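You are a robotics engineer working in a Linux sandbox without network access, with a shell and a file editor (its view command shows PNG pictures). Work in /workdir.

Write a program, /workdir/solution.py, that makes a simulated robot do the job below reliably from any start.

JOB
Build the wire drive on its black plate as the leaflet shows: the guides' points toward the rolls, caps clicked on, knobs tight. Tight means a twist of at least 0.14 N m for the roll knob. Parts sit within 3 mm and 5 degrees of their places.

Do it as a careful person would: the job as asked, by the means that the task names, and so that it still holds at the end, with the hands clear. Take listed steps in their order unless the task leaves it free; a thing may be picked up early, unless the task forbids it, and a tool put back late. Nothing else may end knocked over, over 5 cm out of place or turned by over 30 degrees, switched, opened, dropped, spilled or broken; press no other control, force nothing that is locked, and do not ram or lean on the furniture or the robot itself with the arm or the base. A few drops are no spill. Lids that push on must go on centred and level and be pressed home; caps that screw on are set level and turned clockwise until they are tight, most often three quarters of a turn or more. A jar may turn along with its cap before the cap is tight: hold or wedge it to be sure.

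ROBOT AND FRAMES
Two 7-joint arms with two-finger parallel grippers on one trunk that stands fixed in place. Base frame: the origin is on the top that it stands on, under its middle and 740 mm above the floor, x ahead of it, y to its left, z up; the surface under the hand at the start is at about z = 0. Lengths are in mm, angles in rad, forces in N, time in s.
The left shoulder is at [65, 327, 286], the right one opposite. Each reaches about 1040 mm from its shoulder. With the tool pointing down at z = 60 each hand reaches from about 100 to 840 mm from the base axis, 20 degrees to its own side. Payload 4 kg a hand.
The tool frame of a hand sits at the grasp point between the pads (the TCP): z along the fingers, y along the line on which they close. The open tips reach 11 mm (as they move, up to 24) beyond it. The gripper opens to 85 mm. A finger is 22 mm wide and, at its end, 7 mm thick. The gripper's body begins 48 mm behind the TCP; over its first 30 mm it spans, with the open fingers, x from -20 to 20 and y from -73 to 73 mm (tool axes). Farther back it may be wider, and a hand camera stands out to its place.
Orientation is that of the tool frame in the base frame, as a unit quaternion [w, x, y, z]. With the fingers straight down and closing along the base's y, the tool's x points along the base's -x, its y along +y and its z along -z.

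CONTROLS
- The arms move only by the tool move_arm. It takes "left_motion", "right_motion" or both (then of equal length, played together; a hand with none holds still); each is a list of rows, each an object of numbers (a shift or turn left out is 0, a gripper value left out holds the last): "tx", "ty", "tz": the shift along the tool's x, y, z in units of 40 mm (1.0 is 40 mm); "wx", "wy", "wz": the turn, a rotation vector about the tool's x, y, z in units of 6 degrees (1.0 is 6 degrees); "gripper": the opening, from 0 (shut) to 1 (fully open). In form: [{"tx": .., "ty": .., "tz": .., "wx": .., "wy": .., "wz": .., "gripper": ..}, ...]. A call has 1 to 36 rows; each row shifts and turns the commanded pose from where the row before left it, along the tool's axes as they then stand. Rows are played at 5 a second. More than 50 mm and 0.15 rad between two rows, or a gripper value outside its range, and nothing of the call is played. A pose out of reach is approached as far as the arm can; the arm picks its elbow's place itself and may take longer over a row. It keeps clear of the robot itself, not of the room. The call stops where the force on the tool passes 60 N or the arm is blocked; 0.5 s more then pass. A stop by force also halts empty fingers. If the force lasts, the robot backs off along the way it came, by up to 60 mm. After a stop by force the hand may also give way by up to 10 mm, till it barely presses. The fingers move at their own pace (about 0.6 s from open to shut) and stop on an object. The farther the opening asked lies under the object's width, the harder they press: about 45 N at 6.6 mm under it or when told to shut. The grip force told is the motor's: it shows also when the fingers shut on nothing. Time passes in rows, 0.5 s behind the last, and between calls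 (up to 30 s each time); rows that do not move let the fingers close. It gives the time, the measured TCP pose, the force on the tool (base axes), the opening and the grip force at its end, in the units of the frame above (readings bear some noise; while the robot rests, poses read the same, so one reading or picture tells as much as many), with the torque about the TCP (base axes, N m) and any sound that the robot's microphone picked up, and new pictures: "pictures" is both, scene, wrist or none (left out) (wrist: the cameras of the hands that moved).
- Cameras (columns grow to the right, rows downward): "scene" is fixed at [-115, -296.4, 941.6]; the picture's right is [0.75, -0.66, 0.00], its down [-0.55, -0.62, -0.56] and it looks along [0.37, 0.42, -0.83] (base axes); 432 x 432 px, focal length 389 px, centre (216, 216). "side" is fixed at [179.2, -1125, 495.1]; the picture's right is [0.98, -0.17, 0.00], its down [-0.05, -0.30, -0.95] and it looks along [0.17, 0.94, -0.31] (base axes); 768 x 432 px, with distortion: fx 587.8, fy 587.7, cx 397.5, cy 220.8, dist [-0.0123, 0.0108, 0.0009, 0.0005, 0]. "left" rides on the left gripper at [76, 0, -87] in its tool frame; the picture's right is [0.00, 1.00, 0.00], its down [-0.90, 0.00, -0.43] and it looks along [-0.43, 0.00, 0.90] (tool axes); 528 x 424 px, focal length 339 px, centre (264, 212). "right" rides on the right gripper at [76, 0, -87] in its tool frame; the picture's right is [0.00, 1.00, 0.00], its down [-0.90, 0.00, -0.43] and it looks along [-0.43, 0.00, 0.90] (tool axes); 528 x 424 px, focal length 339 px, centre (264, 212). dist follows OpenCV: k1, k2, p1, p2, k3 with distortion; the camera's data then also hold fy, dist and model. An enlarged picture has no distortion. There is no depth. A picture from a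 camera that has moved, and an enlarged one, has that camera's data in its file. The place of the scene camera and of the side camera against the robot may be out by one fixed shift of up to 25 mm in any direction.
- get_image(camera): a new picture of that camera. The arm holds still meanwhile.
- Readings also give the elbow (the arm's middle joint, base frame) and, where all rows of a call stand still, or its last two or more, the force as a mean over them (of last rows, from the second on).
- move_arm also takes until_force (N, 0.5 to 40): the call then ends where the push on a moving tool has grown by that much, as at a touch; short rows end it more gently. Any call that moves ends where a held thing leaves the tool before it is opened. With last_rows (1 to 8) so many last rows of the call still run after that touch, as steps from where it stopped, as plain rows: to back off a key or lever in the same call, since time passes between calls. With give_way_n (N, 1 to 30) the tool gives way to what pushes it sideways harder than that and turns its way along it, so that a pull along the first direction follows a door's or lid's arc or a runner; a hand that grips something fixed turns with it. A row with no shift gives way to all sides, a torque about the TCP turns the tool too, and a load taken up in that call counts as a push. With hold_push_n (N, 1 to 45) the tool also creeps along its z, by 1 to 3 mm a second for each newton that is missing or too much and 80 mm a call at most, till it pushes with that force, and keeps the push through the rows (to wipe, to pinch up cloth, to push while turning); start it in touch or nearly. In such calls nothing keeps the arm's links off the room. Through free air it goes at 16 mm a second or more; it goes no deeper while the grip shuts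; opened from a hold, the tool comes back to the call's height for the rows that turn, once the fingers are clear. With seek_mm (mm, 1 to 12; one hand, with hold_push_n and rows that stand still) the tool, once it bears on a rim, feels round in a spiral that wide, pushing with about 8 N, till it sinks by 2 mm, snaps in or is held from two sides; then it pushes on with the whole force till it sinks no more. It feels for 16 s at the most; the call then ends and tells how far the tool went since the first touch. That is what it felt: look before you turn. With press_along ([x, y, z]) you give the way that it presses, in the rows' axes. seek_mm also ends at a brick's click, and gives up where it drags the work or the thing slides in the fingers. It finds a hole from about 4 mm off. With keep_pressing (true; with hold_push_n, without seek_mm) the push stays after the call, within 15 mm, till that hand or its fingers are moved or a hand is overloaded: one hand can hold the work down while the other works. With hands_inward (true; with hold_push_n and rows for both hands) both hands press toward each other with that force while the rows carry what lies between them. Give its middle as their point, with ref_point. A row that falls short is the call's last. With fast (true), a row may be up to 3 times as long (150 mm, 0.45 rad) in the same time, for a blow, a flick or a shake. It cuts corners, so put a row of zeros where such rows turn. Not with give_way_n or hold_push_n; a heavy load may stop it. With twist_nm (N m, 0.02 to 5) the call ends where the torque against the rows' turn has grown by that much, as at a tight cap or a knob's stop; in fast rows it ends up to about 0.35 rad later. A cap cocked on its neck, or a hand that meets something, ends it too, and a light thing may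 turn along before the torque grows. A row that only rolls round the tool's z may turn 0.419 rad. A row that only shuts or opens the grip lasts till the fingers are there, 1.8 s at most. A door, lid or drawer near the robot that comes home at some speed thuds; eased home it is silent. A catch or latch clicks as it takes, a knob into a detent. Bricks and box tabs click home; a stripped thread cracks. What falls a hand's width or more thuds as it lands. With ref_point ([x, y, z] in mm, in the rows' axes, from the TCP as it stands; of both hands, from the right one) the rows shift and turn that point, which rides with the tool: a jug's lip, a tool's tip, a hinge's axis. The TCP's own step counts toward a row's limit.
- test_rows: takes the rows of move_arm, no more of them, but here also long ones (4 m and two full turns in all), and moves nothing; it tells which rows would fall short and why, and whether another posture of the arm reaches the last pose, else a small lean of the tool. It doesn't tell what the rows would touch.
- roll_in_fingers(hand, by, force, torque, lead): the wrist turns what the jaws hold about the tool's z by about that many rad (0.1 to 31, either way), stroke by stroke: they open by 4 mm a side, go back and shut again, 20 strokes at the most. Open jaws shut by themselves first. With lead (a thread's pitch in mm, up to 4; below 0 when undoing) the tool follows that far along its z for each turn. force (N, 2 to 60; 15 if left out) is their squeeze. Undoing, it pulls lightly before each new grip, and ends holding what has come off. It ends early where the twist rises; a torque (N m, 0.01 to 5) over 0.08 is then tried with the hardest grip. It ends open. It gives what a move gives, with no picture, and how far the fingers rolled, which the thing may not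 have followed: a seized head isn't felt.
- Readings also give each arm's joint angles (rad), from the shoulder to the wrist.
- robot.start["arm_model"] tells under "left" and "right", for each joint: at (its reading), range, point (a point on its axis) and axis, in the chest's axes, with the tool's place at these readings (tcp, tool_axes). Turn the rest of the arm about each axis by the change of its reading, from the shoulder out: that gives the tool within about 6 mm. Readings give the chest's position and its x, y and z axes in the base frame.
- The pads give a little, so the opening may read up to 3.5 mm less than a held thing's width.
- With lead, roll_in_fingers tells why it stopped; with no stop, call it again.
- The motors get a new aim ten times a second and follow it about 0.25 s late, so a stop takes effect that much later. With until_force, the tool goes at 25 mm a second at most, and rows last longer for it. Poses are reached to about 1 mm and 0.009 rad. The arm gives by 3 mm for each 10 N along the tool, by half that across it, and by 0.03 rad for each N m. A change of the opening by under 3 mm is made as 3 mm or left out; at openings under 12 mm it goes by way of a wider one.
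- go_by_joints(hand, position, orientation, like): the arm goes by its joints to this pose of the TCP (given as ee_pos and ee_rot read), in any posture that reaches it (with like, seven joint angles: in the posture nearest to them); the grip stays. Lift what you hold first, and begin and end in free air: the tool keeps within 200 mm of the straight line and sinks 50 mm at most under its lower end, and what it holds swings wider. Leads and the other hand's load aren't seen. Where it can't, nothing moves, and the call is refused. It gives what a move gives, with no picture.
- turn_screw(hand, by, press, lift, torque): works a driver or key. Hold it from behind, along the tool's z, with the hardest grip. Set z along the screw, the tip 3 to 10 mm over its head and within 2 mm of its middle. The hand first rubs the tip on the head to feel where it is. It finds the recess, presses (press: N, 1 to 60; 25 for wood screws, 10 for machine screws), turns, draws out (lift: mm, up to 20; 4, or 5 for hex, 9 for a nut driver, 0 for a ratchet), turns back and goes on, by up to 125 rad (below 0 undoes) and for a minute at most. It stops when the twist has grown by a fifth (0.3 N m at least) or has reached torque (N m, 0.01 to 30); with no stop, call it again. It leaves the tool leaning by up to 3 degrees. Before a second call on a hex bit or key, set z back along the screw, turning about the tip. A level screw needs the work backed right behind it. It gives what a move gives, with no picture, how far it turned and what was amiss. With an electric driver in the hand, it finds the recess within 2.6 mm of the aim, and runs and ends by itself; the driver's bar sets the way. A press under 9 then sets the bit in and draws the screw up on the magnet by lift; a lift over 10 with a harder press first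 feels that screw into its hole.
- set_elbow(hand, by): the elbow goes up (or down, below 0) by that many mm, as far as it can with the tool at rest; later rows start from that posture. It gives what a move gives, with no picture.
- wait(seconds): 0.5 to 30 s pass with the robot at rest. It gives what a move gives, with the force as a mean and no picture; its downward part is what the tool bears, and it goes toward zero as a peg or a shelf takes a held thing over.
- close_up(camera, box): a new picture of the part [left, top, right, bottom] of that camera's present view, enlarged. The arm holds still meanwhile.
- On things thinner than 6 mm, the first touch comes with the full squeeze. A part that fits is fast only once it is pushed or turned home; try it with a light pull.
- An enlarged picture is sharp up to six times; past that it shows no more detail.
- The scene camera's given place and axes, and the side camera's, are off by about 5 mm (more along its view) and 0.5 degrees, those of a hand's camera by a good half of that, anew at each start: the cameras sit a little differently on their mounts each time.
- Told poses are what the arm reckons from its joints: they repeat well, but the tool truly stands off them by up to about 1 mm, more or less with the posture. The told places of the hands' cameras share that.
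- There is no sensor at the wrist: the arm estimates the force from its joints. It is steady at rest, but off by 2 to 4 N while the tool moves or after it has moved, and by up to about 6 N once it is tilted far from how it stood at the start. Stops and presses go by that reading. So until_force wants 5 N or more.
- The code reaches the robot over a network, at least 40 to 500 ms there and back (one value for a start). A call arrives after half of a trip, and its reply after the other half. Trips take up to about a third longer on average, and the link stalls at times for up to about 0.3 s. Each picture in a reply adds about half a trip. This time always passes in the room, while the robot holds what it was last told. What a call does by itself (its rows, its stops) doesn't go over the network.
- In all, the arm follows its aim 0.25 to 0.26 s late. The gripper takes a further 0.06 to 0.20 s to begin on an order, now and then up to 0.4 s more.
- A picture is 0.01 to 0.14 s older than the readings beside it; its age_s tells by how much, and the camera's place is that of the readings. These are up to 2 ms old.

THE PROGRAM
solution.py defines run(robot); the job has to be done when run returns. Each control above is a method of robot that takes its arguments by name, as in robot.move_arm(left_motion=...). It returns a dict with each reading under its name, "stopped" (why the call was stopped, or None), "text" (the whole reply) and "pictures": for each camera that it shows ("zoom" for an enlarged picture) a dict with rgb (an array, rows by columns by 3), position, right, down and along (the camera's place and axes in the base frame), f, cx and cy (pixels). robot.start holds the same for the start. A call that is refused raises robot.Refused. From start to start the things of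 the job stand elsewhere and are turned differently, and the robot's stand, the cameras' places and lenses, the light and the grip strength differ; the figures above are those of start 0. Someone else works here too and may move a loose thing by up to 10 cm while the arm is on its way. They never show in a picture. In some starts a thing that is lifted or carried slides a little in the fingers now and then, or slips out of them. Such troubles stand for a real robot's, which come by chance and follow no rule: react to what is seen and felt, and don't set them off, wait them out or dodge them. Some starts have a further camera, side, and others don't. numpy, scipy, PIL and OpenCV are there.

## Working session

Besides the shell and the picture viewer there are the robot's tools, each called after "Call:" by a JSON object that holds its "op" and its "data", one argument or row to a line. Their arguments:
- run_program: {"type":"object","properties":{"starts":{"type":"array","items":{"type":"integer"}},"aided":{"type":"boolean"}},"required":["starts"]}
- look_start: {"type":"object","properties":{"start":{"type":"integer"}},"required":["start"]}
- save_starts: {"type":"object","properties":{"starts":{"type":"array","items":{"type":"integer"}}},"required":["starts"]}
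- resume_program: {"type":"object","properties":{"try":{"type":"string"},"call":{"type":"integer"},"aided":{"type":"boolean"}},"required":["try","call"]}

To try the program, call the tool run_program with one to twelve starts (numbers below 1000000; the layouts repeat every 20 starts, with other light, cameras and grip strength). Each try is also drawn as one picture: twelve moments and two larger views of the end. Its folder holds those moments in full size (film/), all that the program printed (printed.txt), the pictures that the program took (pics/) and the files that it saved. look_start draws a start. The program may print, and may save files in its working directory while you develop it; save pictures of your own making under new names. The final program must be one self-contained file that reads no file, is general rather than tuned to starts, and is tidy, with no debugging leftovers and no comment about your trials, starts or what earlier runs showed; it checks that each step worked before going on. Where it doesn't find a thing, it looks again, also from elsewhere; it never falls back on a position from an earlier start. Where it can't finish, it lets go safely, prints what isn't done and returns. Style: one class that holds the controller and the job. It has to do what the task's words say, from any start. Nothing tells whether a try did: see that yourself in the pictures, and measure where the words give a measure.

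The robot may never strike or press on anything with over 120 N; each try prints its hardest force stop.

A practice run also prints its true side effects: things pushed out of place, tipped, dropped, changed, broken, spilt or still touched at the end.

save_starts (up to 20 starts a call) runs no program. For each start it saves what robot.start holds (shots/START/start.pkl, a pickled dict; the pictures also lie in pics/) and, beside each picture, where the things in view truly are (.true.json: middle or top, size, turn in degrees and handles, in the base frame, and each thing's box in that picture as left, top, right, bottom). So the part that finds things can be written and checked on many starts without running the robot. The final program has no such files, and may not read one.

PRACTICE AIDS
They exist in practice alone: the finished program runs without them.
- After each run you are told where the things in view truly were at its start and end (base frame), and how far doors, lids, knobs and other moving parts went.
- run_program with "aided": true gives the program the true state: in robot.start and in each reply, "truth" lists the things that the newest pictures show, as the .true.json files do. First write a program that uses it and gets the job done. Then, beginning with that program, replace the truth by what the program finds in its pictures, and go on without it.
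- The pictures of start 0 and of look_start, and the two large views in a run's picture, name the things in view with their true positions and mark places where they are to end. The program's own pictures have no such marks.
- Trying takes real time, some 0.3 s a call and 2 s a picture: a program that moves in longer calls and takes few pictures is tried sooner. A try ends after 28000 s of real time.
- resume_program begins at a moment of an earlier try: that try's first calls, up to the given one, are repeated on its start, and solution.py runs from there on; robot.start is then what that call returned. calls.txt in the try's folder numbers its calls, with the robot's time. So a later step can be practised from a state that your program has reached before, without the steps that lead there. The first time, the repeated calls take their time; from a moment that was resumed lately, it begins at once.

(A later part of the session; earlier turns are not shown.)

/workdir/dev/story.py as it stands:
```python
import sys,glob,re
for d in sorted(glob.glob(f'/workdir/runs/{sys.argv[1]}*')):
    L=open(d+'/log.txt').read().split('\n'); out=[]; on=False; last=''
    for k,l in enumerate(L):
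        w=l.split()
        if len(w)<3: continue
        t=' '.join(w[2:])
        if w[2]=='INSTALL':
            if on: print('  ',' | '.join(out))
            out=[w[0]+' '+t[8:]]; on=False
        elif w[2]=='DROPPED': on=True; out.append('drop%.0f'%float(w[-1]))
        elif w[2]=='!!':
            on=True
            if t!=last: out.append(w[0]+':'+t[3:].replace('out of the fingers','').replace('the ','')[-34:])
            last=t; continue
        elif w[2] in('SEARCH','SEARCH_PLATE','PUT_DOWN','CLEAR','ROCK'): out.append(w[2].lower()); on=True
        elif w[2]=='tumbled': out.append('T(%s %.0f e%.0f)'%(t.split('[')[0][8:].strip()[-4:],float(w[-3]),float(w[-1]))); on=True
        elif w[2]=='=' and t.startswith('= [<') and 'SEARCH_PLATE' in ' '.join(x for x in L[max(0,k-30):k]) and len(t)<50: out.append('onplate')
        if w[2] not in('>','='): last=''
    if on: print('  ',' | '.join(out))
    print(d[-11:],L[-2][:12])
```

```bash
cd /workdir; sed -n 370,710p src/c_job.py
```

```text
        """Measures the part under the hand; tells whether there is one."""
        part.error = max(part.error, 15)
        view = self.look()
        close = self.zoom(view, part.spot + KINDS[part.name].body[-1][1] / 2 * UP, 2 * KINDS[part.name].reach + 22)
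        found = identify(close, part.name, part.spot)
        self.forget(part)
        if found is None:
            self.duds.append(part.spot)
            return False
        part.name, pose, part.rest = found
        part.spot, part.yaw = np.r_[pose[:2], part.spot[2]], pose[3]
        part.votes, part.error = Counter({part.name: 10}), 0.5
        self.note(part)
        return True

    def best_grip(self, name):
        """The best grip on a part of this kind: on the plate, on the table, or one that may have been misnamed."""
        named = [part for part in self.loose if part.name == name]
        alike = [part for part in self.loose if part.yaw is None and KINDS[part.name].colour == KINDS[name].colour]
        in_the_way = [part for part in named if part.spot[2] > PLATE_TOP / 2]
        return next(filter(None, (best_of(map(self.grip_on, parts)) for parts in (in_the_way, named, alike))), None)

    def approach(self, grip):
        """Brings the open hand over the part."""
        self.use(grip.hand)
        if abs(self.opening() - grip.opening) > 3:
            self.set_opening(grip.opening)
        if not self.travel(raised(grip.pose, HOVER)):
            self.barred.append((grip.hand, grip.pose))
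            raise RuntimeError(f"the {grip.hand} hand can't get to the {grip.part.name} that way")

    def pick(self, name, plan):
        """Takes a part of this kind after a close look; if that is in vain, the next look is from another side."""
        self.approach(plan)
        part = plan.part
        if not self.inspect(part):
            self.barred.append((plan.hand, plan.pose))
            raise RuntimeError(f"the {name} isn't where it was seen")
        if part.name != name:
            raise RuntimeError(f"what was taken for a {name} is a {part.name}")
        grip = (not part.rest.tilt and self.grip_on(part, [self.hand])) or self.grip_on(part)
        if grip is None:
            self.barred.append((plan.hand, plan.pose))
            self.note(new_part(name, part.spot, 6.0))
            raise RuntimeError(f"there is no room round the {name}")
        self.grasp(grip)

    def grasp(self, grip):
        """Grips a part that has been measured, and lifts it."""
        part = grip.part
        self.approach(grip)
        self.forget(part)
        if not self.glide(grip.pose, until_force=12):
            self.barred.append((grip.hand, grip.pose))
        else:
            self.set_opening(0)
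            if -3.5 < self.opening() - grip.width < 2:
                (at, axes), (tilt, twist) = self.tool(), attitude(part, grip.pose.yaw)
                foot = (on_axis(part, 0) - at) @ axes * [1, 0, 1]
                self.hold = Hold(part.name, foot, wrapped(self.pose().lean - tilt), twist, self.opening())
        if not self.hold:
            self.set_opening(grip.opening)
        self.glide(raised(grip.pose, HOVER))
        if not self.hold:
            raise RuntimeError(f"the fingers missed the {part.name}")
        self.check_hold()

    def look_round(self):
        """Looks over the table round the hand, from as high as it comes on the spot."""
        at = self.pose().at
        poses = [self.view_pose(at * [1, 1, 0], 340, yaw, 25) for yaw in yaws_for(self.hand, at, 30)]
        poses = [pose for pose in poses if ease(self.hand, pose) > 20 and self.room([pose], self.opening()) > 25]
        if poses and self.travel(min(poses, key=lambda pose: abs(pose.yaw - self.pose().yaw))):
            self.look()

    def search_plate(self, name):
        """Looks on and round the plate for a part that may have fallen there."""
        self.set_opening(85)
        views = self.circle_plate()
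        for view in views:
            view.fingers |= shadow_of(view, *(cylinder_corners(*cylinder) for cylinder in self.fittings()))
        spot = find_on_plate(views, name, self.plate)
        if spot is not None:
            self.note(new_part(name, spot, 2.0))

    def search(self, name):
        """Looks over the table again, the second time afresh, until a part of this kind can be gripped."""
        self.sought = name
        for _ in range(2):
            for spots, hand in itertools.product(SCANS, sorted(SIDES, key=lambda hand: hand != self.hand)):
                for x, y, yaw in spots:
                    self.use(hand)
                    self.scan(x, SIDES[hand] * y, SIDES[hand] * yaw)
                    if grip := self.best_grip(name):
                        return grip
            self.loose, self.duds, self.barred = [], [], []
            self.search_plate(name)
        return self.best_grip(name)

    # ---- carrying

    def check_hold(self):
        """Fails if the opening shows that the part has left the fingers."""
        if abs(self.opening() - self.hold.width) > 4:
            name = self.hold.name
            self.release()
            raise RuntimeError(f"the {name} slipped out of the fingers")

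    def carry(self, pose, height):
        """Brings the held part to this height over a pose."""
        arrived = self.travel(raised(pose, height))
        self.check_hold()
        if not arrived:
            self.barred.append((self.hand, pose))
            raise RuntimeError(f"the hand can't get there with the {self.hold.name}")

    def measure_hold(self, view):
        """Finds where the part sits in the fingers now; tells whether it showed clearly."""
        hold, (at, axes), upright = self.hold, self.tool(), tool_axes(0, 0)
        radius, height = KINDS[hold.name].body[-1]
        middle = hold.foot + 0.6 * height * tool_axes(0, hold.lean)[2]
        span = 2 * radius + 24 + height * abs(np.sin(np.radians(hold.lean)))
        close = reframed(self.zoom(view, at + axes @ middle, span), at, axes @ upright)
        pose, share = measure_held(close, hold.name, np.r_[upright @ hold.foot, hold.twist, 0, -hold.lean])
        if share > 0.5:
            self.hold = hold._replace(foot=upright @ pose[:3], lean=-pose[5], twist=pose[3])
        return share > 0.5

    def release(self):
        self.set_opening(self.hold.width + 8)
        self.hold = None

    def free_spot(self):
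        """The nearest spot for the held part, and the pose, where the hand can take it again even if it topples."""
        hold, now = self.hold, self.pose()
        spots = np.array([(x, y, 0.0) for x in range(140, 540, 20) for y in range(-480, 500, 20)])
        spots = spots[self.distances(spots + 5 * UP) > KINDS[hold.name].reach + 28]
        spots = spots[self.distances(spots + 100 * UP) > 75]
        spots = spots[abs(np.linalg.norm((spots - SHOULDER[self.hand])[:, :2], axis=1) - 445) < 155]
        ways = [(spot, yaw) for spot in spots for yaw in yaws_for(self.hand, spot, 30)]
        for spot, yaw in sorted(ways, key=lambda way: np.linalg.norm(way[0] - now.at) + abs(way[1] - now.yaw)):
            pose = landing_pose(hold, spot, yaw)
            retake = grip_pose(spot, hold.width, yaw, np.clip(3 * (pose.lean - hold.lean), -30, 46))
            if min(self.slack(self.hand, pose), self.slack(self.hand, retake)) > 25:
                if self.room([pose, raised(pose, HOVER), retake], hold.width + 8) > 8:
                    return spot, pose
        raise RuntimeError(f"there is no free spot for the {hold.name}")

    def put_down(self):
        """Stands the held part on the table."""
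        spot, pose = self.free_spot()
        self.carry(pose, HOVER)
        self.measure_hold(self.look())
        spot, pose = self.free_spot()
        self.carry(pose, HOVER)
        self.glide(raised(pose, 25))
        self.glide(raised(pose, -14), until_force=6)
        self.loose.append(new_part(self.hold.name, spot, 3 + abs(self.hold.lean - pose.lean) / 4))
        self.release()
        self.glide(raised(pose, HOVER))

    # ---- fitting

    def seats(self, place):
        """The hand's poses that have the held part home in its place, the best one first."""
        foot, period = placed(self.plate, place.foot), KINDS[place.kind].period
        first = self.plate[3] + (place.facing - self.hold.twist if period else 0)
        options = []
        for yaw in yaws_for(self.hand, foot, period or 15, first):
            pose = carry_pose(self.hold, foot, yaw)
            slack = self.slack(self.hand, pose)
            room = self.room([raised(pose, z) for z in (0, 10, 25)], self.hold.width + 8)
            if slack > 0 and room > 0:
                options.append((min(room, 5) + min(slack, 80) / 20 - abs(yaw - self.pose().yaw) / 150, pose))
        return [pose for _, pose in sorted(options, key=lambda option: -option[0])]

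    def locate_plate(self, view):
        """The plate's frame as this very view has it."""
        state, share = fit_edges([view], plate_edges, self.plate, [1, 1, 0, 0.3], (2, 1.2, 0.9), 0.2)
        return state[:4] if share > 0.35 else self.plate

    def line_up(self, place):
        """Brings the held part over its place and looks at both; gives the hand's pose for home."""
        seats = self.seats(place)
        if not seats:
            raise RuntimeError(f"the hand can't reach the place of the {place.name}")
        self.carry(seats[0], 58 - place.foot[2])
        view = self.look()
        if not self.measure_hold(view) or abs(self.hold.lean) > UPRIGHT:
            raise RuntimeError(f"the {place.kind} sits askew in the fingers")
        plate, yaw = self.locate_plate(view), seats[0].yaw
        if KINDS[place.kind].period:
            yaw += wrapped(plate[3] + place.facing - self.hold.twist - yaw, KINDS[place.kind].period)
        return carry_pose(self.hold, placed(plate, place.foot), yaw)

    def push_home(self, home, place):
        """Lowers the part gently, helps it where it sticks and presses it down; tells whether it went in."""
        entry = place.entry - place.foot[2]
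        down = home.at[2] + 4 + (THREAD if place.kind == "knob" else 0)
        for gap in (8, 3):
            self.glide(raised(home, entry + gap))
        self.check_hold()
        self.sounds = ""
        self.creep(home, entry + 3, -1)
        if self.pose().at[2] > down:
            self.play([{"tz": 0}] * 4, hold_push_n=8, seek_mm=2.5)
        if self.pose().at[2] > down:
            self.rock()
        if self.pose().at[2] < down:
            self.play([{"tz": 0}] * 8, hold_push_n={"cap": 18, "knob": 6}.get(place.kind, 12))
        self.check_hold()
        return self.pose().at[2] < down

    def rock(self):
        """Rocks the part to and fro about its middle under a light push, which frees it where it has wedged."""
        middle = self.hold.foot + KINDS[self.hold.name].body[-1][1] / 2 * tool_axes(0, self.hold.lean)[2]
        rows = [{"wy": 0.2 * way} for way in [1] * 6 + [-1] * 12 + [1] * 6 + [0] * 3]
        self.play(rows, hold_push_n=8, ref_point=middle.tolist())

    def click_on(self):
        """Presses the cap harder if it hasn't clicked yet; tells whether it is fast, by ear or by a light pull."""
        if "snap" not in self.sounds:
            self.play([{"tz": 0}] * 8, hold_push_n=36)
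        return "snap" in self.sounds or not self.creep(self.pose(), 0, 6)

    def roll(self, way):
        """Turns the knob one way until that ends by itself; gives the turns made, or 0 if there was no end."""
        turns = 0.0
        for _ in range(6):
            self.reading = self.robot.roll_in_fingers(hand=self.hand, by=25 * way, torque=TIGHT, lead=PITCH * way)
            turns += abs(self.reading.get("fingers rolled", 0)) / (2 * np.pi)
            if self.reading["stopped"]:
                return turns
        return 0.0

    def screw_down(self):
        """Tells whether the knob came tight at the end of its thread; if not, it is taken off again."""
        if self.roll(1) * PITCH > 0.75 * THREAD:
            return True
        self.roll(-1)
        return False

    def confirm(self, place):
        """Tells whether the part is seen home in its place, from where the hand is or else from another side."""
        foot, (radius, height) = placed(self.plate, place.foot), KINDS[place.kind].body[-1]
        others = [Pose(foot + 100 * UP, self.pose().yaw + turn, 0.0) for turn in (70, -70, 140, -140)]
        for pose in [None] + [pose for pose in others if ease(self.hand, pose) > 0][:2]:
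            if pose is None or self.travel(pose):
                close = self.zoom(self.look(), foot + 0.6 * height * UP, 2 * radius + 30)
                seen, share = measure_at_home(close, place.kind, foot, self.plate[3] + place.facing)
                if share > 0.6 and np.linalg.norm(seen[:3] - foot) < 2.5:
                    return True
        return False

    def fit(self, place):
        """Puts the held part into its place."""
        home = self.line_up(place)
        fasten = {"cap": self.click_on, "knob": self.screw_down}.get(place.kind)
        self.unsettled = place
        went_in = self.push_home(home, place) and (fasten is None or fasten())
        if went_in:
            self.release()
        self.glide(self.pose()._replace(at=home.at + (62 - place.foot[2]) * UP))
        if not went_in:
            self.check_hold()
            raise RuntimeError(f"the {place.kind} doesn't go in")
        if fasten is None and not self.confirm(place):
            raise RuntimeError(f"the {place.kind} doesn't sit as it should")
        self.built.append(place)
        self.unsettled = None

    def clear(self, place):
        """Feels for a part that was left on this place, and puts it back on the table."""
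        part = new_part(place.kind, placed(self.plate, place.foot), 3.0, self.plate[3] + place.facing)
        for _ in range(3):
            if grip := self.grip_on(part, [self.hand]):
                with suppress(RuntimeError):
                    self.grasp(grip)
            if self.hold:
                self.put_down()
                return

    def recover(self, name):
        """Clears up after a step that failed: the part goes back on the table, or is looked for."""
        place, self.unsettled, self.sought = self.unsettled, None, name
        if not self.glide(lifted(self.hand, self.pose(), 165)):
            self.park()
        if self.hold:
            self.put_down()
        else:
            self.look_round()
        if place:
            self.clear(place)
        wanted = sum(other.kind == name and other not in self.built for other in PLACES)
        if sum(part.name == name for part in self.loose) < wanted:
            self.search_plate(name)

    def install(self, place):
        """Fetches and fits one part, starting over where something goes wrong; tells whether it is in."""
        self.sought = None
        for _ in range(20):
            try:
                if not self.hold:
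                    grip = self.best_grip(place.kind) or self.search(place.kind)
                    if grip is None:
                        print(f"No {place.kind} is to be seen within reach.")
                        return False
                    self.pick(place.kind, grip)
                if abs(self.hold.lean) > UPRIGHT:
                    self.sought = place.kind
                    self.put_down()
                else:
                    self.fit(place)
                    return True
            except (RuntimeError, self.robot.Refused) as trouble:
                print(f"Starting over with the {place.name}: {trouble}.")
                with suppress(RuntimeError, self.robot.Refused):
                    self.recover(place.kind)
        return False

    def build(self):
        """Does the whole job, and ends with both hands empty and parked."""
        try:
            self.survey()
            for place in PLACES:
                if not self.install(place):
                    break
        except (RuntimeError, self.robot.Refused) as trouble:
            print(f"Stopped: {trouble}.")
        if self.hold:
            self.glide(raised(self.pose(), -self.pose().at[2]), until_force=6)
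            self.release()
        if len(self.built) < len(PLACES):
            print("Not fitted:", ", ".join(place.name for place in PLACES if place not in self.built))
        self.park()


def run(robot):
    WireDriveBuilder(robot).build()
```

```bash
cd /workdir; ls runs | tail -15; python3 dev/story.py runs/035_start104 2>/dev/null | cut -c1-220 | head -150; cat /tmp/sub.py; cat dev/harness.py
```

```text
034_start4
034_start7
034_start9
035_start100
035_start101
035_start102
035_start103
035_start104
035_start107
035_start109
035_start110
035_start96
035_start97
035_start98
035_start99
def sub(f,a,b,n=1):
    s=open(f).read(); assert s.count(a)==n,(f,a,s.count(a)); open(f,'w').write(s.replace(a,b))
A,B,C='/workdir/src/a_head.py','/workdir/src/b_vision.py','/workdir/src/c_job.py'


# ---- DEV HARNESS
import pickle as _pk, time as _tm, traceback as _tb, os as _os
np.set_printoptions(suppress=True, precision=2, linewidth=200)
_LOG = []; _REC = []; _FITS = []; _ST = dict(depth=0, n=0, t=0.0)
def _log(*a): _LOG.append(f"{_ST['n']:4d} {_ST['t']:6.1f} " + '  ' * _ST['depth'] + ' '.join(_fmt(x) for x in a))
def _fmt(x):
    if isinstance(x, Place): return x.name
    if isinstance(x, Pose): return f"P({x.at[0]:.1f},{x.at[1]:.1f},{x.at[2]:.1f},y{x.yaw:.1f},l{x.lean:.1f})"
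    if isinstance(x, Grip): return f'G({x.merit:.1f},{_fmt(x.part)},{x.hand},{_fmt(x.pose)},{x.width},{x.opening})'
    if isinstance(x, Hold): return f"H({x.name},{x.foot},l{x.lean:.1f},t{x.twist:.1f},w{x.width})"
    if isinstance(x, SimpleNamespace): return 'view' if hasattr(x, 'rgb') else f"<{x.name} {x.spot[:2].round(1)}{' T%.0f/%.0f' % x.rest[:2] if x.rest.tilt else ''}>"
    if isinstance(x, (float, np.floating)): return f"{x:.2f}"
    if isinstance(x, (list, tuple)): return '[' + ' '.join(_fmt(y) for y in x[:20]) + ']'
    return str(x)
class _Spy:
    def __init__(s, r): s._r = r; s.start = r.start; s.Refused = r.Refused; _REC.append(('start', {}, _pack(r.start)))
    def __getattr__(s, name):
        def call(**kw):
            try: rep = getattr(s._r, name)(**kw)
            except s.Refused as e:
                _REC.append((name, kw, str(e))); _log('REFUSED', name, e); raise
            _ST['n'] += 1; _ST['t'] = rep.get('t', _ST['t']); _REC.append((name, kw, _pack(rep)))
            h = kw.get('hand') or kw.get('camera') or ('left' if 'left_motion' in kw else 'right')
            if h + '_ee_pos' in rep:
                o = {k: v for k, v in kw.items() if not k.endswith('motion') and k != 'hand'}
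                rows = kw.get(h + '_motion', [])
                extra = {k: v for k, v in rep.items() if not k.startswith(('left_', 'right_', 'chest', 'left joints', 'right joints', 'stopped in')) and k not in ('text', 't', 'pictures', 'truth') and v is not None}
                _log('>', name[:4], h[0], len(rows), '' if name == 'go_by_joints' else o or '', str(rep[h + '_ee_pos']).replace(',', ''), 'F', str(rep[h + '_wrist_force']).replace(',', ''), 'w', str(rep[h + '_width']), 'j', ' '.join(f'{x:.1f}' for x in rep[h + '_joint angles']), {k: (v[:70] if isinstance(v, str) else v) for k, v in extra.items()} or '')
                if name == 'roll_in_fingers' or 'seek_mm' in kw: _log('  TEXT', [l for l in rep['text'].split('\n') if not l.startswith(('left_', 'right_', 'chest', 'left joints', 'right joints'))])
            elif name == 'test_rows': _log('> test', rep['text'][:200])
            else: _log('>', name)
            return rep
        return call
def _pack(rep):
    rep = dict(rep)
    rep['pictures'] = {k: {**p, 'rgb': cv2.imencode('.png', p['rgb'], [cv2.IMWRITE_PNG_COMPRESSION, 1])[1]} for k, p in (rep.get('pictures') or {}).items()}
    return rep
def _wrap(name, after=None):
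    f = getattr(WireDriveBuilder, name)
    def g(self, *a, **k):
        _log(name.upper(), *a); _ST['depth'] += 1
        try:
            r = f(self, *a, **k)
            if after: _log('=', after(self, r))
            return r
        except RuntimeError as e:
            _log('!!', e); raise
        finally: _ST['depth'] -= 1
    setattr(WireDriveBuilder, name, g)
for _n, _a in dict(survey=lambda s, r: [s.plate, s.leaflet, s.loose], calibrate=lambda s, r: [s.plate, s.mount[s.hand][:3], s.mount[s.hand][3:] * 1000],
                   pick=lambda s, r: s.hold, inspect=lambda s, r: [r, s.loose[-1]], rock=None, clear=None, click_on=lambda s, r: [r, s.sounds], roll=lambda s, r: r, search=lambda s, r: s.loose, travel=None, look_round=None,
                   measure_hold=lambda s, r: s.hold, locate_plate=lambda s, r: r - s.plate, fit=None, push_home=lambda s, r: r, line_up=lambda s, r: r, screw_down=None, put_down=None,
                   install=None, recover=None, confirm=lambda s, r: r, search_plate=lambda s, r: [p for p in s.loose if p.spot[2] > 9], grasp=lambda s, r: s.hold).items():
    if hasattr(WireDriveBuilder, _n): _wrap(_n, _a)
_fit_edges = fit_edges
def fit_edges(views, model, guess, spread, reaches, blur):
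    state, share = _fit_edges(views, model, guess, spread, reaches, blur)
    name = model.args[0] if hasattr(model, 'args') else 'plate'
    _log('fit_edges', name, state[:6], 'd', state[:len(guess)][:6] - np.array(guess)[:6], 'share', share)
    _FITS.append(dict(n=_ST['n'], name=name, views=views, state=state, share=share, guess=guess, spread=spread))
    return state, share
_mt = measure_tumbled
def measure_tumbled(view, name, spot):
    n = len(_LOG), len(_FITS); r = _mt(view, name, spot); del _LOG[n[0]:], _FITS[n[1]:]
    _log('tumbled', name, r[0], 'tilt', r[1].tilt, 'evidence', r[2]); return r
def run(robot):
    t0 = _tm.process_time()
    try:
        b = WireDriveBuilder(_Spy(robot)); globals()['_B'] = b
        exec(globals().get('_MAIN', 'b.build()'))
    except Exception:
        _LOG.append(_tb.format_exc()); print(_tb.format_exc()[-600:])
    if not globals().get('_REPLAY'):
        open('log.txt', 'w').write('\n'.join(_LOG) + '\n'); _pk.dump(_REC, open('rec.pkl', 'wb'))
    print('calls', _ST['n'], 't', _ST['t'], 'cpu', round(_tm.process_time() - t0), 'troubles', [l.split('!!')[1] for l in _LOG if '!!' in l][:0])
```

```bash
cd /workdir; cat dev/story.py; python3 dev/story.py 035_start104 | cut -c1-220 | head -150
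```

```text
import sys,glob,re
for d in sorted(glob.glob(f'/workdir/runs/{sys.argv[1]}*')):
    L=open(d+'/log.txt').read().split('\n'); out=[]; on=False; last=''
    for k,l in enumerate(L):
        w=l.split()
        if len(w)<3: continue
        t=' '.join(w[2:])
        if w[2]=='INSTALL':
            if on: print('  ',' | '.join(out))
            out=[w[0]+' '+t[8:]]; on=False
        elif w[2]=='DROPPED': on=True; out.append('drop%.0f'%float(w[-1]))
        elif w[2]=='!!':
            on=True
            if t!=last: out.append(w[0]+':'+t[3:].replace('out of the fingers','').replace('the ','')[-34:])
            last=t; continue
        elif w[2] in('SEARCH','SEARCH_PLATE','PUT_DOWN','CLEAR','ROCK'): out.append(w[2].lower()); on=True
        elif w[2]=='tumbled': out.append('T(%s %.0f e%.0f)'%(t.split('[')[0][8:].strip()[-4:],float(w[-3]),float(w[-1]))); on=True
        elif w[2]=='=' and t.startswith('= [<') and 'SEARCH_PLATE' in ' '.join(x for x in L[max(0,k-30):k]) and len(t)<50: out.append('onplate')
        if w[2] not in('>','='): last=''
    if on: print('  ',' | '.join(out))
    print(d[-11:],L[-2][:12])
   72 front left gear | 80:fingers missed roll gear
   143 back right gear | put_down | 156:roll gear slipped  | search_plate | T(gear 89 e2) | T(knob 89 e9) | 175:roll gear isn't where it was seen | T(gear 89 e13) | T(knob 90 e25) | 182:roll gear isn't where it was seen 
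35_start104  607 1759.0 
```

```bash
cd /workdir; python3 dev/story.py 035_start104; awk '$1>=143 && $1<=330' runs/035_start104/log.txt | grep -v "fit_edges\|tumbled" | cut -c1-210 | sed -n 1,60p
```

```text
   72 front left gear | 80:fingers missed roll gear
   143 back right gear | put_down | 156:roll gear slipped  | search_plate | T(gear 89 e2) | T(knob 89 e9) | 175:roll gear isn't where it was seen | T(gear 89 e13) | T(knob 90 e25) | 182:roll gear isn't where it was seen | T(gear 78 e4) | T(knob 89 e16) | 189:roll gear isn't where it was seen | T(gear 93 e18) | T(knob 104 e10) | 201:fingers missed roll gear | T(gear 90 e5) | T(knob 90 e5) | 208:roll gear isn't where it was seen | T(gear 104 e5) | T(knob 76 e6) | 215:roll gear isn't where it was seen | 222:as taken for a roll gear is a knob | T(gear 92 e3) | T(knob 92 e8) | 228:roll gear isn't where it was seen | 239:as taken for a roll gear is a knob | search | T(gear 122 e32) | T(knob 46 e11) | put_down | 262:and can't get there with roll gear | put_down | 267:and can't get there with roll gear | put_down | 271:and can't get there with roll gear | put_down | 276:and can't get there with roll gear | put_down | 280:and can't get there with roll gear | put_down | 285:and can't get there with roll gear | put_down | 289:and can't get there with roll gear | put_down | T(gear 123 e45) | T(knob 90 e17) | put_down | 313:roll gear slipped  | T(gear 180 e19) | T(knob 45 e7) | put_down | 348:roll gear slipped 
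35_start104  607 1759.0 
 143  286.4       > close_up
 143  286.4       = True
 143  286.4 INSTALL back right gear
 143  286.4   PICK roll gear G(11.9,<roll gear [152.9 304.1]>,right,P(155.7,293.8,37.9,y-75.0,l38.0),21.8,31.8)
 144  290.0     > move l 8  [414.2 26.4 345.6] F [-0.4 0.0 0.3] w 28.8 j 0.8 0.4 0.2 1.3 -0.1 1.5 2.0 
 145  295.5     > go_b l 0  [249.9 540.2 344.7] F [0.2 0.4 1.8] w 28.8 j -0.9 -0.1 -0.0 1.8 0.0 1.4 0.8 
 145  295.5     TRAVEL P(155.7,293.8,107.9,y-75.0,l38.0)
 146  300.8       > go_b r 0  [237.3 263.1 345.4] F [-0.9 0.6 0.5] w 30.0 j 0.9 0.4 -0.3 1.4 -0.4 0.8 0.9 
 147  303.5       > move r 10  [155.0 293.8 108.0] F [-0.4 1.9 -1.1] w 30.0 j 0.9 0.8 -0.5 1.8 -0.5 0.1 1.1 
 147  303.5     INSPECT <roll gear [152.9 304.1]>
 148  303.5       > get_image
 149  303.5       > close_up
 149  303.5       = [True <roll gear [154.8 301.6]>]
 149  303.5     GRASP G(14.5,<roll gear [154.8 301.6]>,right,P(156.7,294.3,38.5,y-75.0,l30.0),21.8,31.8)
 149  303.5       TRAVEL P(156.7,294.3,108.5,y-75.0,l30.0)
 150  307.6         > set_ r 0 {'by': 200} [154.9 294.1 108.0] F [-2.9 1.2 0.3] w 30.0 j 1.2 0.7 -0.1 1.8 -1.4 0.3 1.8 {'right hand out of reach, approached as far as the arm can': 'row 1'}
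 151  309.3         > move r 4  [157.2 294.8 108.6] F [-1.1 0.5 -0.1] w 30.0 j 1.5 0.7 0.3 1.7 -1.0 0.5 1.4 
 152  313.2       > move r 4 {'until_force': 12} [156.1 293.5 38.0] F [-1.7 0.9 1.6] w 30.0 j 1.4 0.8 0.1 1.7 -1.2 0.4 1.6 
 153  314.4       > move r 1  [156.3 293.6 38.2] F [-1.7 0.8 1.5] w 22.1 j 1.4 0.8 0.1 1.7 -1.2 0.4 1.6 
 154  316.0       > move r 4  [157.5 293.6 108.4] F [-0.3 1.2 -0.2] w 22.1 j 1.5 0.7 0.3 1.7 -1.0 0.5 1.4 
 154  316.0       = H(roll gear,[-11.97   0.    37.17],l29.8,t75.0,w22.1)
 154  316.0     = H(roll gear,[-11.97   0.    37.17],l29.8,t75.0,w22.1)
 154  316.0   PUT_DOWN
 154  316.0     TRAVEL P(180.0,231.9,108.2,y-90.0,l29.8)
 155  317.6       > move r 5  [180.9 232.4 108.3] F [-0.9 1.4 0.3] w 0.0 j 1.5 0.6 0.2 1.9 -1.2 0.3 1.4 {'stopped': 'stopped in row 4 (right hand): the held thing left the tool; the comma'}
 156  318.9     > move r 1  [180.8 232.3 108.0] F [-0.6 0.4 0.3] w 30.0 j 1.5 0.6 0.3 1.9 -1.2 0.3 1.4 
 156  318.9     !! the roll gear slipped out of the fingers
 156  318.9   RECOVER roll gear
 157  320.5     > move r 4  [180.7 231.6 165.4] F [-1.6 3.0 0.2] w 30.0 j 1.6 0.5 0.4 1.9 -0.9 0.5 1.1 
 157  320.5     LOOK_ROUND
 157  320.5       TRAVEL P(181.0,203.5,229.6,y-90.0,l25.0)
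 158  322.1         > move r 4  [180.9 204.7 229.8] F [0.0 0.8 1.0] w 30.0 j 1.8 0.4 0.7 1.8 -0.7 0.7 0.8 
 159  322.1       > get_image
 159  322.1     SEARCH_PLATE roll gear
 160  324.2       > move r 1  [181.0 204.7 229.5] F [-0.2 0.8 0.8] w 85.2 j 1.8 0.4 0.7 1.8 -0.7 0.7 0.8 
 160  324.2       TRAVEL P(356.6,-46.1,210.0,y-45.1,l0.0)
 161  327.8         > move r 14  [356.0 -47.0 210.5] F [-1.0 0.5 2.7] w 85.2 j 1.2 0.4 0.6 1.8 -0.2 1.0 1.9 
 162  329.1       > wait r 0 {'seconds': 0.5} [356.0 -46.9 210.5] F [-1.2 0.5 2.7] w 85.2 j 1.2 0.4 0.6 1.8 -0.2 1.0 1.9 
 163  329.1       > get_image
 163  329.1       TRAVEL P(396.2,-46.2,210.0,y-135.1,l0.0)
 164  333.4         > move r 15  [396.3 -45.9 210.5] F [-0.6 0.4 1.6] w 85.2 j 1.4 0.6 1.0 1.7 -0.5 1.2 0.6 
 165  334.7       > wait r 0 {'seconds': 0.5} [396.2 -45.9 210.6] F [-0.6 0.6 1.6] w 85.2 j 1.4 0.6 1.0 1.7 -0.5 1.2 0.6 
 166  334.7       > get_image
 166  334.7       TRAVEL P(396.3,27.4,210.0,y-225.1,l0.0)
 167  337.3         > set_ r 0 {'by': 200} [396.6 -46.1 210.3] F [-0.3 -0.1 1.1] w 85.2 j 1.1 0.4 0.6 1.7 -0.3 1.1 0.3 {'right hand out of reach, approached as far as the arm can': 'row 1'}
 168  341.1         > move r 15  [395.8 27.2 210.1] F [-1.2 -1.4 1.5] w 85.2 j 1.4 0.6 0.9 1.5 -0.5 1.2 -1.2 
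 169  342.4       > wait r 0 {'seconds': 0.5} [395.8 27.2 210.3] F [-1.1 -1.2 1.4] w 85.2 j 1.4 0.6 0.9 1.5 -0.5 1.2 -1.2 
 170  342.4       > get_image
 170  342.4       = []
 170  342.4   PICK roll gear G(4.6,<roll gear [ 537.3 -161.9]>,right,P(526.7,-161.9,37.9,y-180.0,l38.0),21.8,31.8)
 171  366.5     > move r 1  [396.2 27.7 210.4] F [-1.7 -1.1 1.6] w 32.4 j 1.4 0.6 0.9 1.5 -0.5 1.2 -1.2 
 171  366.5     TRAVEL P(526.7,-161.9,107.9,y-180.0,l38.0)
 172  368.5       > set_ r 0 {'by': 200} [396.3 27.7 210.3] F [-0.5 0.5 1.5] w 32.4 j 1.1 0.5 0.4 1.5 -0.2 1.2 -1.4 {'right hand out of reach, approached as far as the arm can': 'row 1'}
 173  372.0       > move r 13  [525.5 -162.1 108.8] F [-0.9 0.6 2.0] w 32.4 j 1.1 0.6 0.8 2.3 0.4 -0.2 -1.0 
 173  372.0     INSPECT <roll gear [ 537.3 -161.9]>
 174  372.0       > get_image
 175  372.0       > close_up
 175  372.0       = [False <roll gear [535.  -51.4]>]
 175  372.0     !! the roll gear isn't where it was seen
 175  372.0   RECOVER roll gear
```

```bash
cd /workdir; grep -n "other arm\|stopped" runs/035_start104/log.txt | cut -c1-330 | head -40; grep -l "other arm" runs/03*/log.txt runs/02*/log.txt | wc -l; grep -c "other arm" runs/03*/log.txt runs/02[5-9]*/log.txt | grep -v ":0"
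```

```text
102:  66  130.8       > move r 36 {'until_force': 5} [342.2 -9.1 93.1] F [-1.2 -0.8 -0.5] w 22.1 j 1.1 0.6 0.3 1.9 -0.2 0.7 -1.6 {'stopped': 'stopped in row 29 (right hand): the force on the tool changed by as mu'}
103:  67  140.3       > move r 4 {'hold_push_n': 8, 'seek_mm': 2.5} [341.3 -9.1 86.1] F [-0.7 0.4 -1.1] w 22.1 j 1.0 0.6 0.3 1.9 -0.3 0.7 -1.6 {'stopped': 'stopped in row 4 (right hand): it sank and bears again, or is held fro', 'the right tool went since the first touch': [-1.0, -0.2, -0.3]}
104:  67  140.3         TEXT [t: 140.3 the right tool went since the first touch: [-1.0, -0.2, -0.3] stopped in row 4 (right hand): it sank and bears again, or is held from two sides; the commanded pose is now the measured one]
173:  96  188.0       > move r 36 {'until_force': 5} [373.8 25.6 110.7] F [-1.4 2.0 5.1] w 21.1 j 0.8 0.6 -0.0 1.7 0.0 0.8 -0.6 {'stopped': 'stopped in row 15 (right hand): the force on the tool changed by as mu'}
174:  97  196.7       > move r 4 {'hold_push_n': 8, 'seek_mm': 2.5} [372.0 24.6 86.5] F [-0.3 0.9 2.0] w 21.1 j 0.8 0.6 -0.0 1.7 0.0 0.7 -0.6 {'stopped': 'stopped in row 4 (right hand): it sank and bears again, or is held fro', 'the right tool went since the first touch': [-1.1, -0.5, -0.1]}
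175:  97  196.7         TEXT [t: 196.7 the right tool went since the first touch: [-1.1, -0.5, -0.1] stopped in row 4 (right hand): it sank and bears again, or is held from two sides; the commanded pose is now the measured one]
220: 115  225.2       > move r 36 {'until_force': 5} [374.3 -44.6 109.0] F [-0.5 0.3 2.0] w 22.1 j 0.8 0.5 0.1 1.9 -0.1 0.7 -0.9 {'stopped': 'stopped in row 16 (right hand): the force on the tool changed by as mu'}
221: 116  230.8       > move r 4 {'hold_push_n': 8, 'seek_mm': 2.5} [372.7 -44.4 85.7] F [-0.2 1.8 2.6] w 22.1 j 0.8 0.6 0.1 1.9 -0.1 0.7 -0.9 {'stopped': 'stopped in row 4 (right hand): it sank and bears again, or is held fro', 'the right tool went since the first touch': [-2.1, -0.2, -24.2]}
222: 116  230.8         TEXT [t: 230.8 the right tool went since the first touch: [-2.1, -0.2, -24.2] stopped in row 4 (right hand): it sank and bears again, or is held from two sides; the commanded pose is now the measured one]
305: 155  317.6       > move r 5  [180.9 232.4 108.3] F [-0.9 1.4 0.3] w 0.0 j 1.5 0.6 0.2 1.9 -1.2 0.3 1.4 {'stopped': 'stopped in row 4 (right hand): the held thing left the tool; the comma'}
542: 260  688.5       > move r 36  [137.4 291.0 339.6] F [6.7 -11.3 0.9] w 40.4 j 1.1 0.7 -0.2 0.9 -0.4 1.4 1.4 {'right hand out of reach, approached as far as the arm can': 'row 11 (row 11: the arm would meet the other arm; short by 6.0 mm and ', 'the left upper arm leant on something, up to 12 N': ''}
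544: 261  691.0       > move r 25  [148.8 331.3 339.1] F [-0.1 1.2 -0.3] w 40.4 j 1.0 0.6 -0.2 1.2 -0.6 1.1 1.2 {'right hand out of reach, approached as far as the arm can': 'row 7 (row 7: the arm would meet the other arm; short by 4.0 mm and 0.', 'the left upper arm leant on something, up to 12 N': ''}
545: 262  694.2       > move r 30  [150.1 416.9 339.8] F [0.1 1.6 -1.6] w 40.4 j 1.6 0.5 0.2 1.5 -0.6 0.2 0.5 {'right hand out of reach, approached as far as the arm can': 'row 12 (row 12: the arm would meet the other arm; short by 10.0 mm and'}
552: 264  700.5         > move r 17  [229.2 433.3 343.6] F [0.5 0.3 0.1] w 40.4 j 1.9 0.7 0.7 1.3 0.5 0.3 -1.0 {'right hand out of reach, approached as far as the arm can': 'row 6 (row 6: the arm would meet the other arm; short by 9.0 mm and 0.'}
553: 265  701.6         > move r 20  [229.5 433.1 343.7] F [0.5 0.2 0.3] w 40.4 j 1.9 0.7 0.7 1.3 0.5 0.3 -1.0 {'right hand out of reach, approached as far as the arm can': 'row 2 (row 2: the arm would meet the other arm; short by 19.0 mm and 0'}
555: 266  703.1         > move r 13  [229.5 433.1 343.6] F [0.6 0.2 0.3] w 40.4 j 1.9 0.7 0.7 1.3 0.5 0.3 -1.0 {'right hand out of reach, approached as far as the arm can': 'row 2 (row 2: the arm would meet the other arm; short by 19.0 mm and 0'}
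556: 267  704.3         > move r 20  [229.5 433.1 343.6] F [0.6 0.2 0.3] w 40.4 j 1.9 0.7 0.7 1.3 0.5 0.3 -1.0 {'right hand out of reach, approached as far as the arm can': 'row 2 (row 2: the arm would meet the other arm; short by 19.0 mm and 0'}
562: 268  705.8       > move r 11  [229.5 433.1 343.6] F [0.6 0.3 0.2] w 40.4 j 1.9 0.7 0.7 1.3 0.5 0.3 -1.0 {'right hand out of reach, approached as far as the arm can': 'row 2 (row 2: the arm would meet the other arm; short by 20.0 mm and 0'}
563: 269  707.0       > move r 18  [229.5 433.1 343.6] F [0.7 0.0 0.3] w 40.4 j 1.9 0.7 0.7 1.3 0.5 0.3 -1.0 {'right hand out of reach, approached as far as the arm can': 'row 2 (row 2: the arm would meet the other arm; short by 20.0 mm and 0'}
565: 270  708.4       > move r 11  [229.5 433.1 343.6] F [0.5 0.1 0.3] w 40.4 j 1.9 0.7 0.7 1.3 0.5 0.3 -1.0 {'right hand out of reach, approached as far as the arm can': 'row 2 (row 2: the arm would meet the other arm; short by 20.0 mm and 0'}
566: 271  709.5       > move r 18  [229.5 433.1 343.6] F [0.5 0.1 0.2] w 40.4 j 1.9 0.7 0.7 1.3 0.5 0.3 -1.0 {'right hand out of reach, approached as far as the arm can': 'row 2 (row 2: the arm would meet the other arm; short by 20.0 mm and 0'}
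573: 273  712.4         > move r 15  [229.5 433.1 343.6] F [-0.5 -0.2 0.5] w 40.4 j 1.9 0.7 0.6 1.3 0.5 0.3 -1.1 {'right hand out of reach, approached as far as the arm can': 'row 2 (row 2: the arm would meet the other arm; short by 21.0 mm and 0'}
574: 274  713.6         > move r 22  [229.5 433.1 343.6] F [-0.7 -0.2 0.3] w 40.4 j 1.9 0.7 0.6 1.3 0.5 0.3 -1.1 {'right hand out of reach, approached as far as the arm can': 'row 2 (row 2: the arm would meet the other arm; short by 21.0 mm and 0'}
576: 275  715.0         > move r 15  [229.5 433.2 343.6] F [-0.6 0.0 0.5] w 40.4 j 1.9 0.7 0.6 1.3 0.5 0.3 -1.1 {'right hand out of reach, approached as far as the arm can': 'row 2 (row 2: the arm would meet the other arm; short by 21.0 mm and 0'}
577: 276  716.2         > move r 22  [229.5 433.1 343.6] F [-0.8 -0.1 0.4] w 40.4 j 1.9 0.7 0.6 1.3 0.5 0.3 -1.1 {'right hand out of reach, approached as far as the arm can': 'row 2 (row 2: the arm would meet the other arm; short by 21.0 mm and 0'}
583: 277  717.8       > move r 14  [229.5 433.1 343.6] F [-0.7 -0.1 0.4] w 40.4 j 1.9 0.7 0.6 1.3 0.5 0.3 -1.1 {'right hand out of reach, approached as far as the arm can': 'row 2 (row 2: the arm would meet the other arm; short by 23.0 mm and 0'}
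584: 278  719.0       > move r 21  [229.5 433.1 343.6] F [-0.7 -0.2 0.5] w 40.4 j 1.9 0.7 0.6 1.3 0.5 0.3 -1.1 {'right hand out of reach, approached as far as the arm can': 'row 2 (row 2: the arm would meet the other arm; short by 23.0 mm and 0'}
586: 279  720.4       > move r 14  [229.5 433.2 343.6] F [-0.7 -0.2 0.5] w 40.4 j 1.9 0.7 0.6 1.3 0.5 0.3 -1.1 {'right hand out of reach, approached as far as the arm can': 'row 2 (row 2: the arm would meet the other arm; short by 23.0 mm and 0'}
587: 280  721.5       > move r 21  [229.5 433.2 343.6] F [-0.7 -0.4 0.4] w 40.4 j 1.9 0.7 0.6 1.3 0.5 0.3 -1.1 {'right hand out of reach, approached as far as the arm can': 'row 2 (row 2: the arm would meet the other arm; short by 23.0 mm and 0'}
594: 282  724.5         > move r 14  [229.5 433.1 343.6] F [-1.2 0.6 0.5] w 40.4 j 1.9 0.7 0.6 1.3 0.6 0.4 -1.1 {'right hand out of reach, approached as far as the arm can': 'row 2 (row 2: the arm would meet the other arm; short by 21.0 mm and 0'}
595: 283  725.7         > move r 21  [229.5 433.1 343.6] F [-1.2 0.7 0.5] w 40.4 j 1.9 0.7 0.6 1.3 0.6 0.4 -1.1 {'right hand out of reach, approached as far as the arm can': 'row 2 (row 2: the arm would meet the other arm; short by 21.0 mm and 0'}
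597: 284  727.1         > move r 14  [229.5 433.2 343.6] F [-1.3 0.9 0.5] w 40.4 j 1.9 0.7 0.6 1.3 0.6 0.4 -1.1 {'right hand out of reach, approached as far as the arm can': 'row 2 (row 2: the arm would meet the other arm; short by 21.0 mm and 0'}
598: 285  728.3         > move r 21  [229.5 433.1 343.6] F [-1.2 0.8 0.6] w 40.4 j 1.9 0.7 0.6 1.3 0.6 0.4 -1.1 {'right hand out of reach, approached as far as the arm can': 'row 2 (row 2: the arm would meet the other arm; short by 21.0 mm and 0'}
604: 286  729.8       > move r 15  [229.5 433.1 343.6] F [-1.1 0.7 0.5] w 40.4 j 1.9 0.7 0.6 1.3 0.6 0.4 -1.1 {'right hand out of reach, approached as far as the arm can': 'row 2 (row 2: the arm would meet the other arm; short by 22.0 mm and 0'}
605: 287  731.0       > move r 22  [229.5 433.1 343.6] F [-1.2 0.7 0.5] w 40.4 j 1.9 0.7 0.6 1.3 0.6 0.4 -1.1 {'right hand out of reach, approached as far as the arm can': 'row 2 (row 2: the arm would meet the other arm; short by 22.0 mm and 0'}
607: 288  732.4       > move r 15  [229.5 433.1 343.6] F [-1.4 0.5 0.5] w 40.4 j 1.9 0.7 0.6 1.3 0.6 0.4 -1.1 {'right hand out of reach, approached as far as the arm can': 'row 2 (row 2: the arm would meet the other arm; short by 22.0 mm and 0'}
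608: 289  733.6       > move r 22  [229.5 433.1 343.6] F [-1.2 0.6 0.5] w 40.4 j 1.9 0.7 0.6 1.3 0.6 0.4 -1.1 {'right hand out of reach, approached as far as the arm can': 'row 2 (row 2: the arm would meet the other arm; short by 22.0 mm and 0'}
627: 297  748.8       > move r 3 {'until_force': 6} [165.1 119.0 30.9] F [0.9 2.0 3.5] w 40.4 j 1.7 1.3 -0.4 1.6 1.3 1.6 -3.0 {'stopped': 'stopped in row 1 (right hand): the force on the tool changed by as muc'}
656: 312  798.3       > move r 20  [197.6 120.1 102.4] F [0.7 0.5 5.1] w 0.0 j 1.7 1.1 -0.3 1.7 1.3 1.6 -2.9 {'stopped': 'stopped in row 19 (right hand): the held thing left the tool; the comm', 'heard': 'thud'}
704: 336  872.4     > move l 3 {'until_force': 6} [193.4 83.9 23.1] F [3.8 1.1 4.2] w 39.6 j -0.5 1.4 -0.6 2.3 -0.6 0.5 2.9 {'stopped': 'stopped in row 2 (left hand): the force on the tool changed by as much'}
11
runs/031_start10/log.txt:2
runs/031_start11/log.txt:1
runs/034_start10/log.txt:1
runs/034_start19/log.txt:3
runs/034_start7/log.txt:2
runs/035_start104/log.txt:27
runs/028_start3/log.txt:1
runs/028_start5/log.txt:1
runs/029_start1/log.txt:1
runs/029_start2/log.txt:1
```

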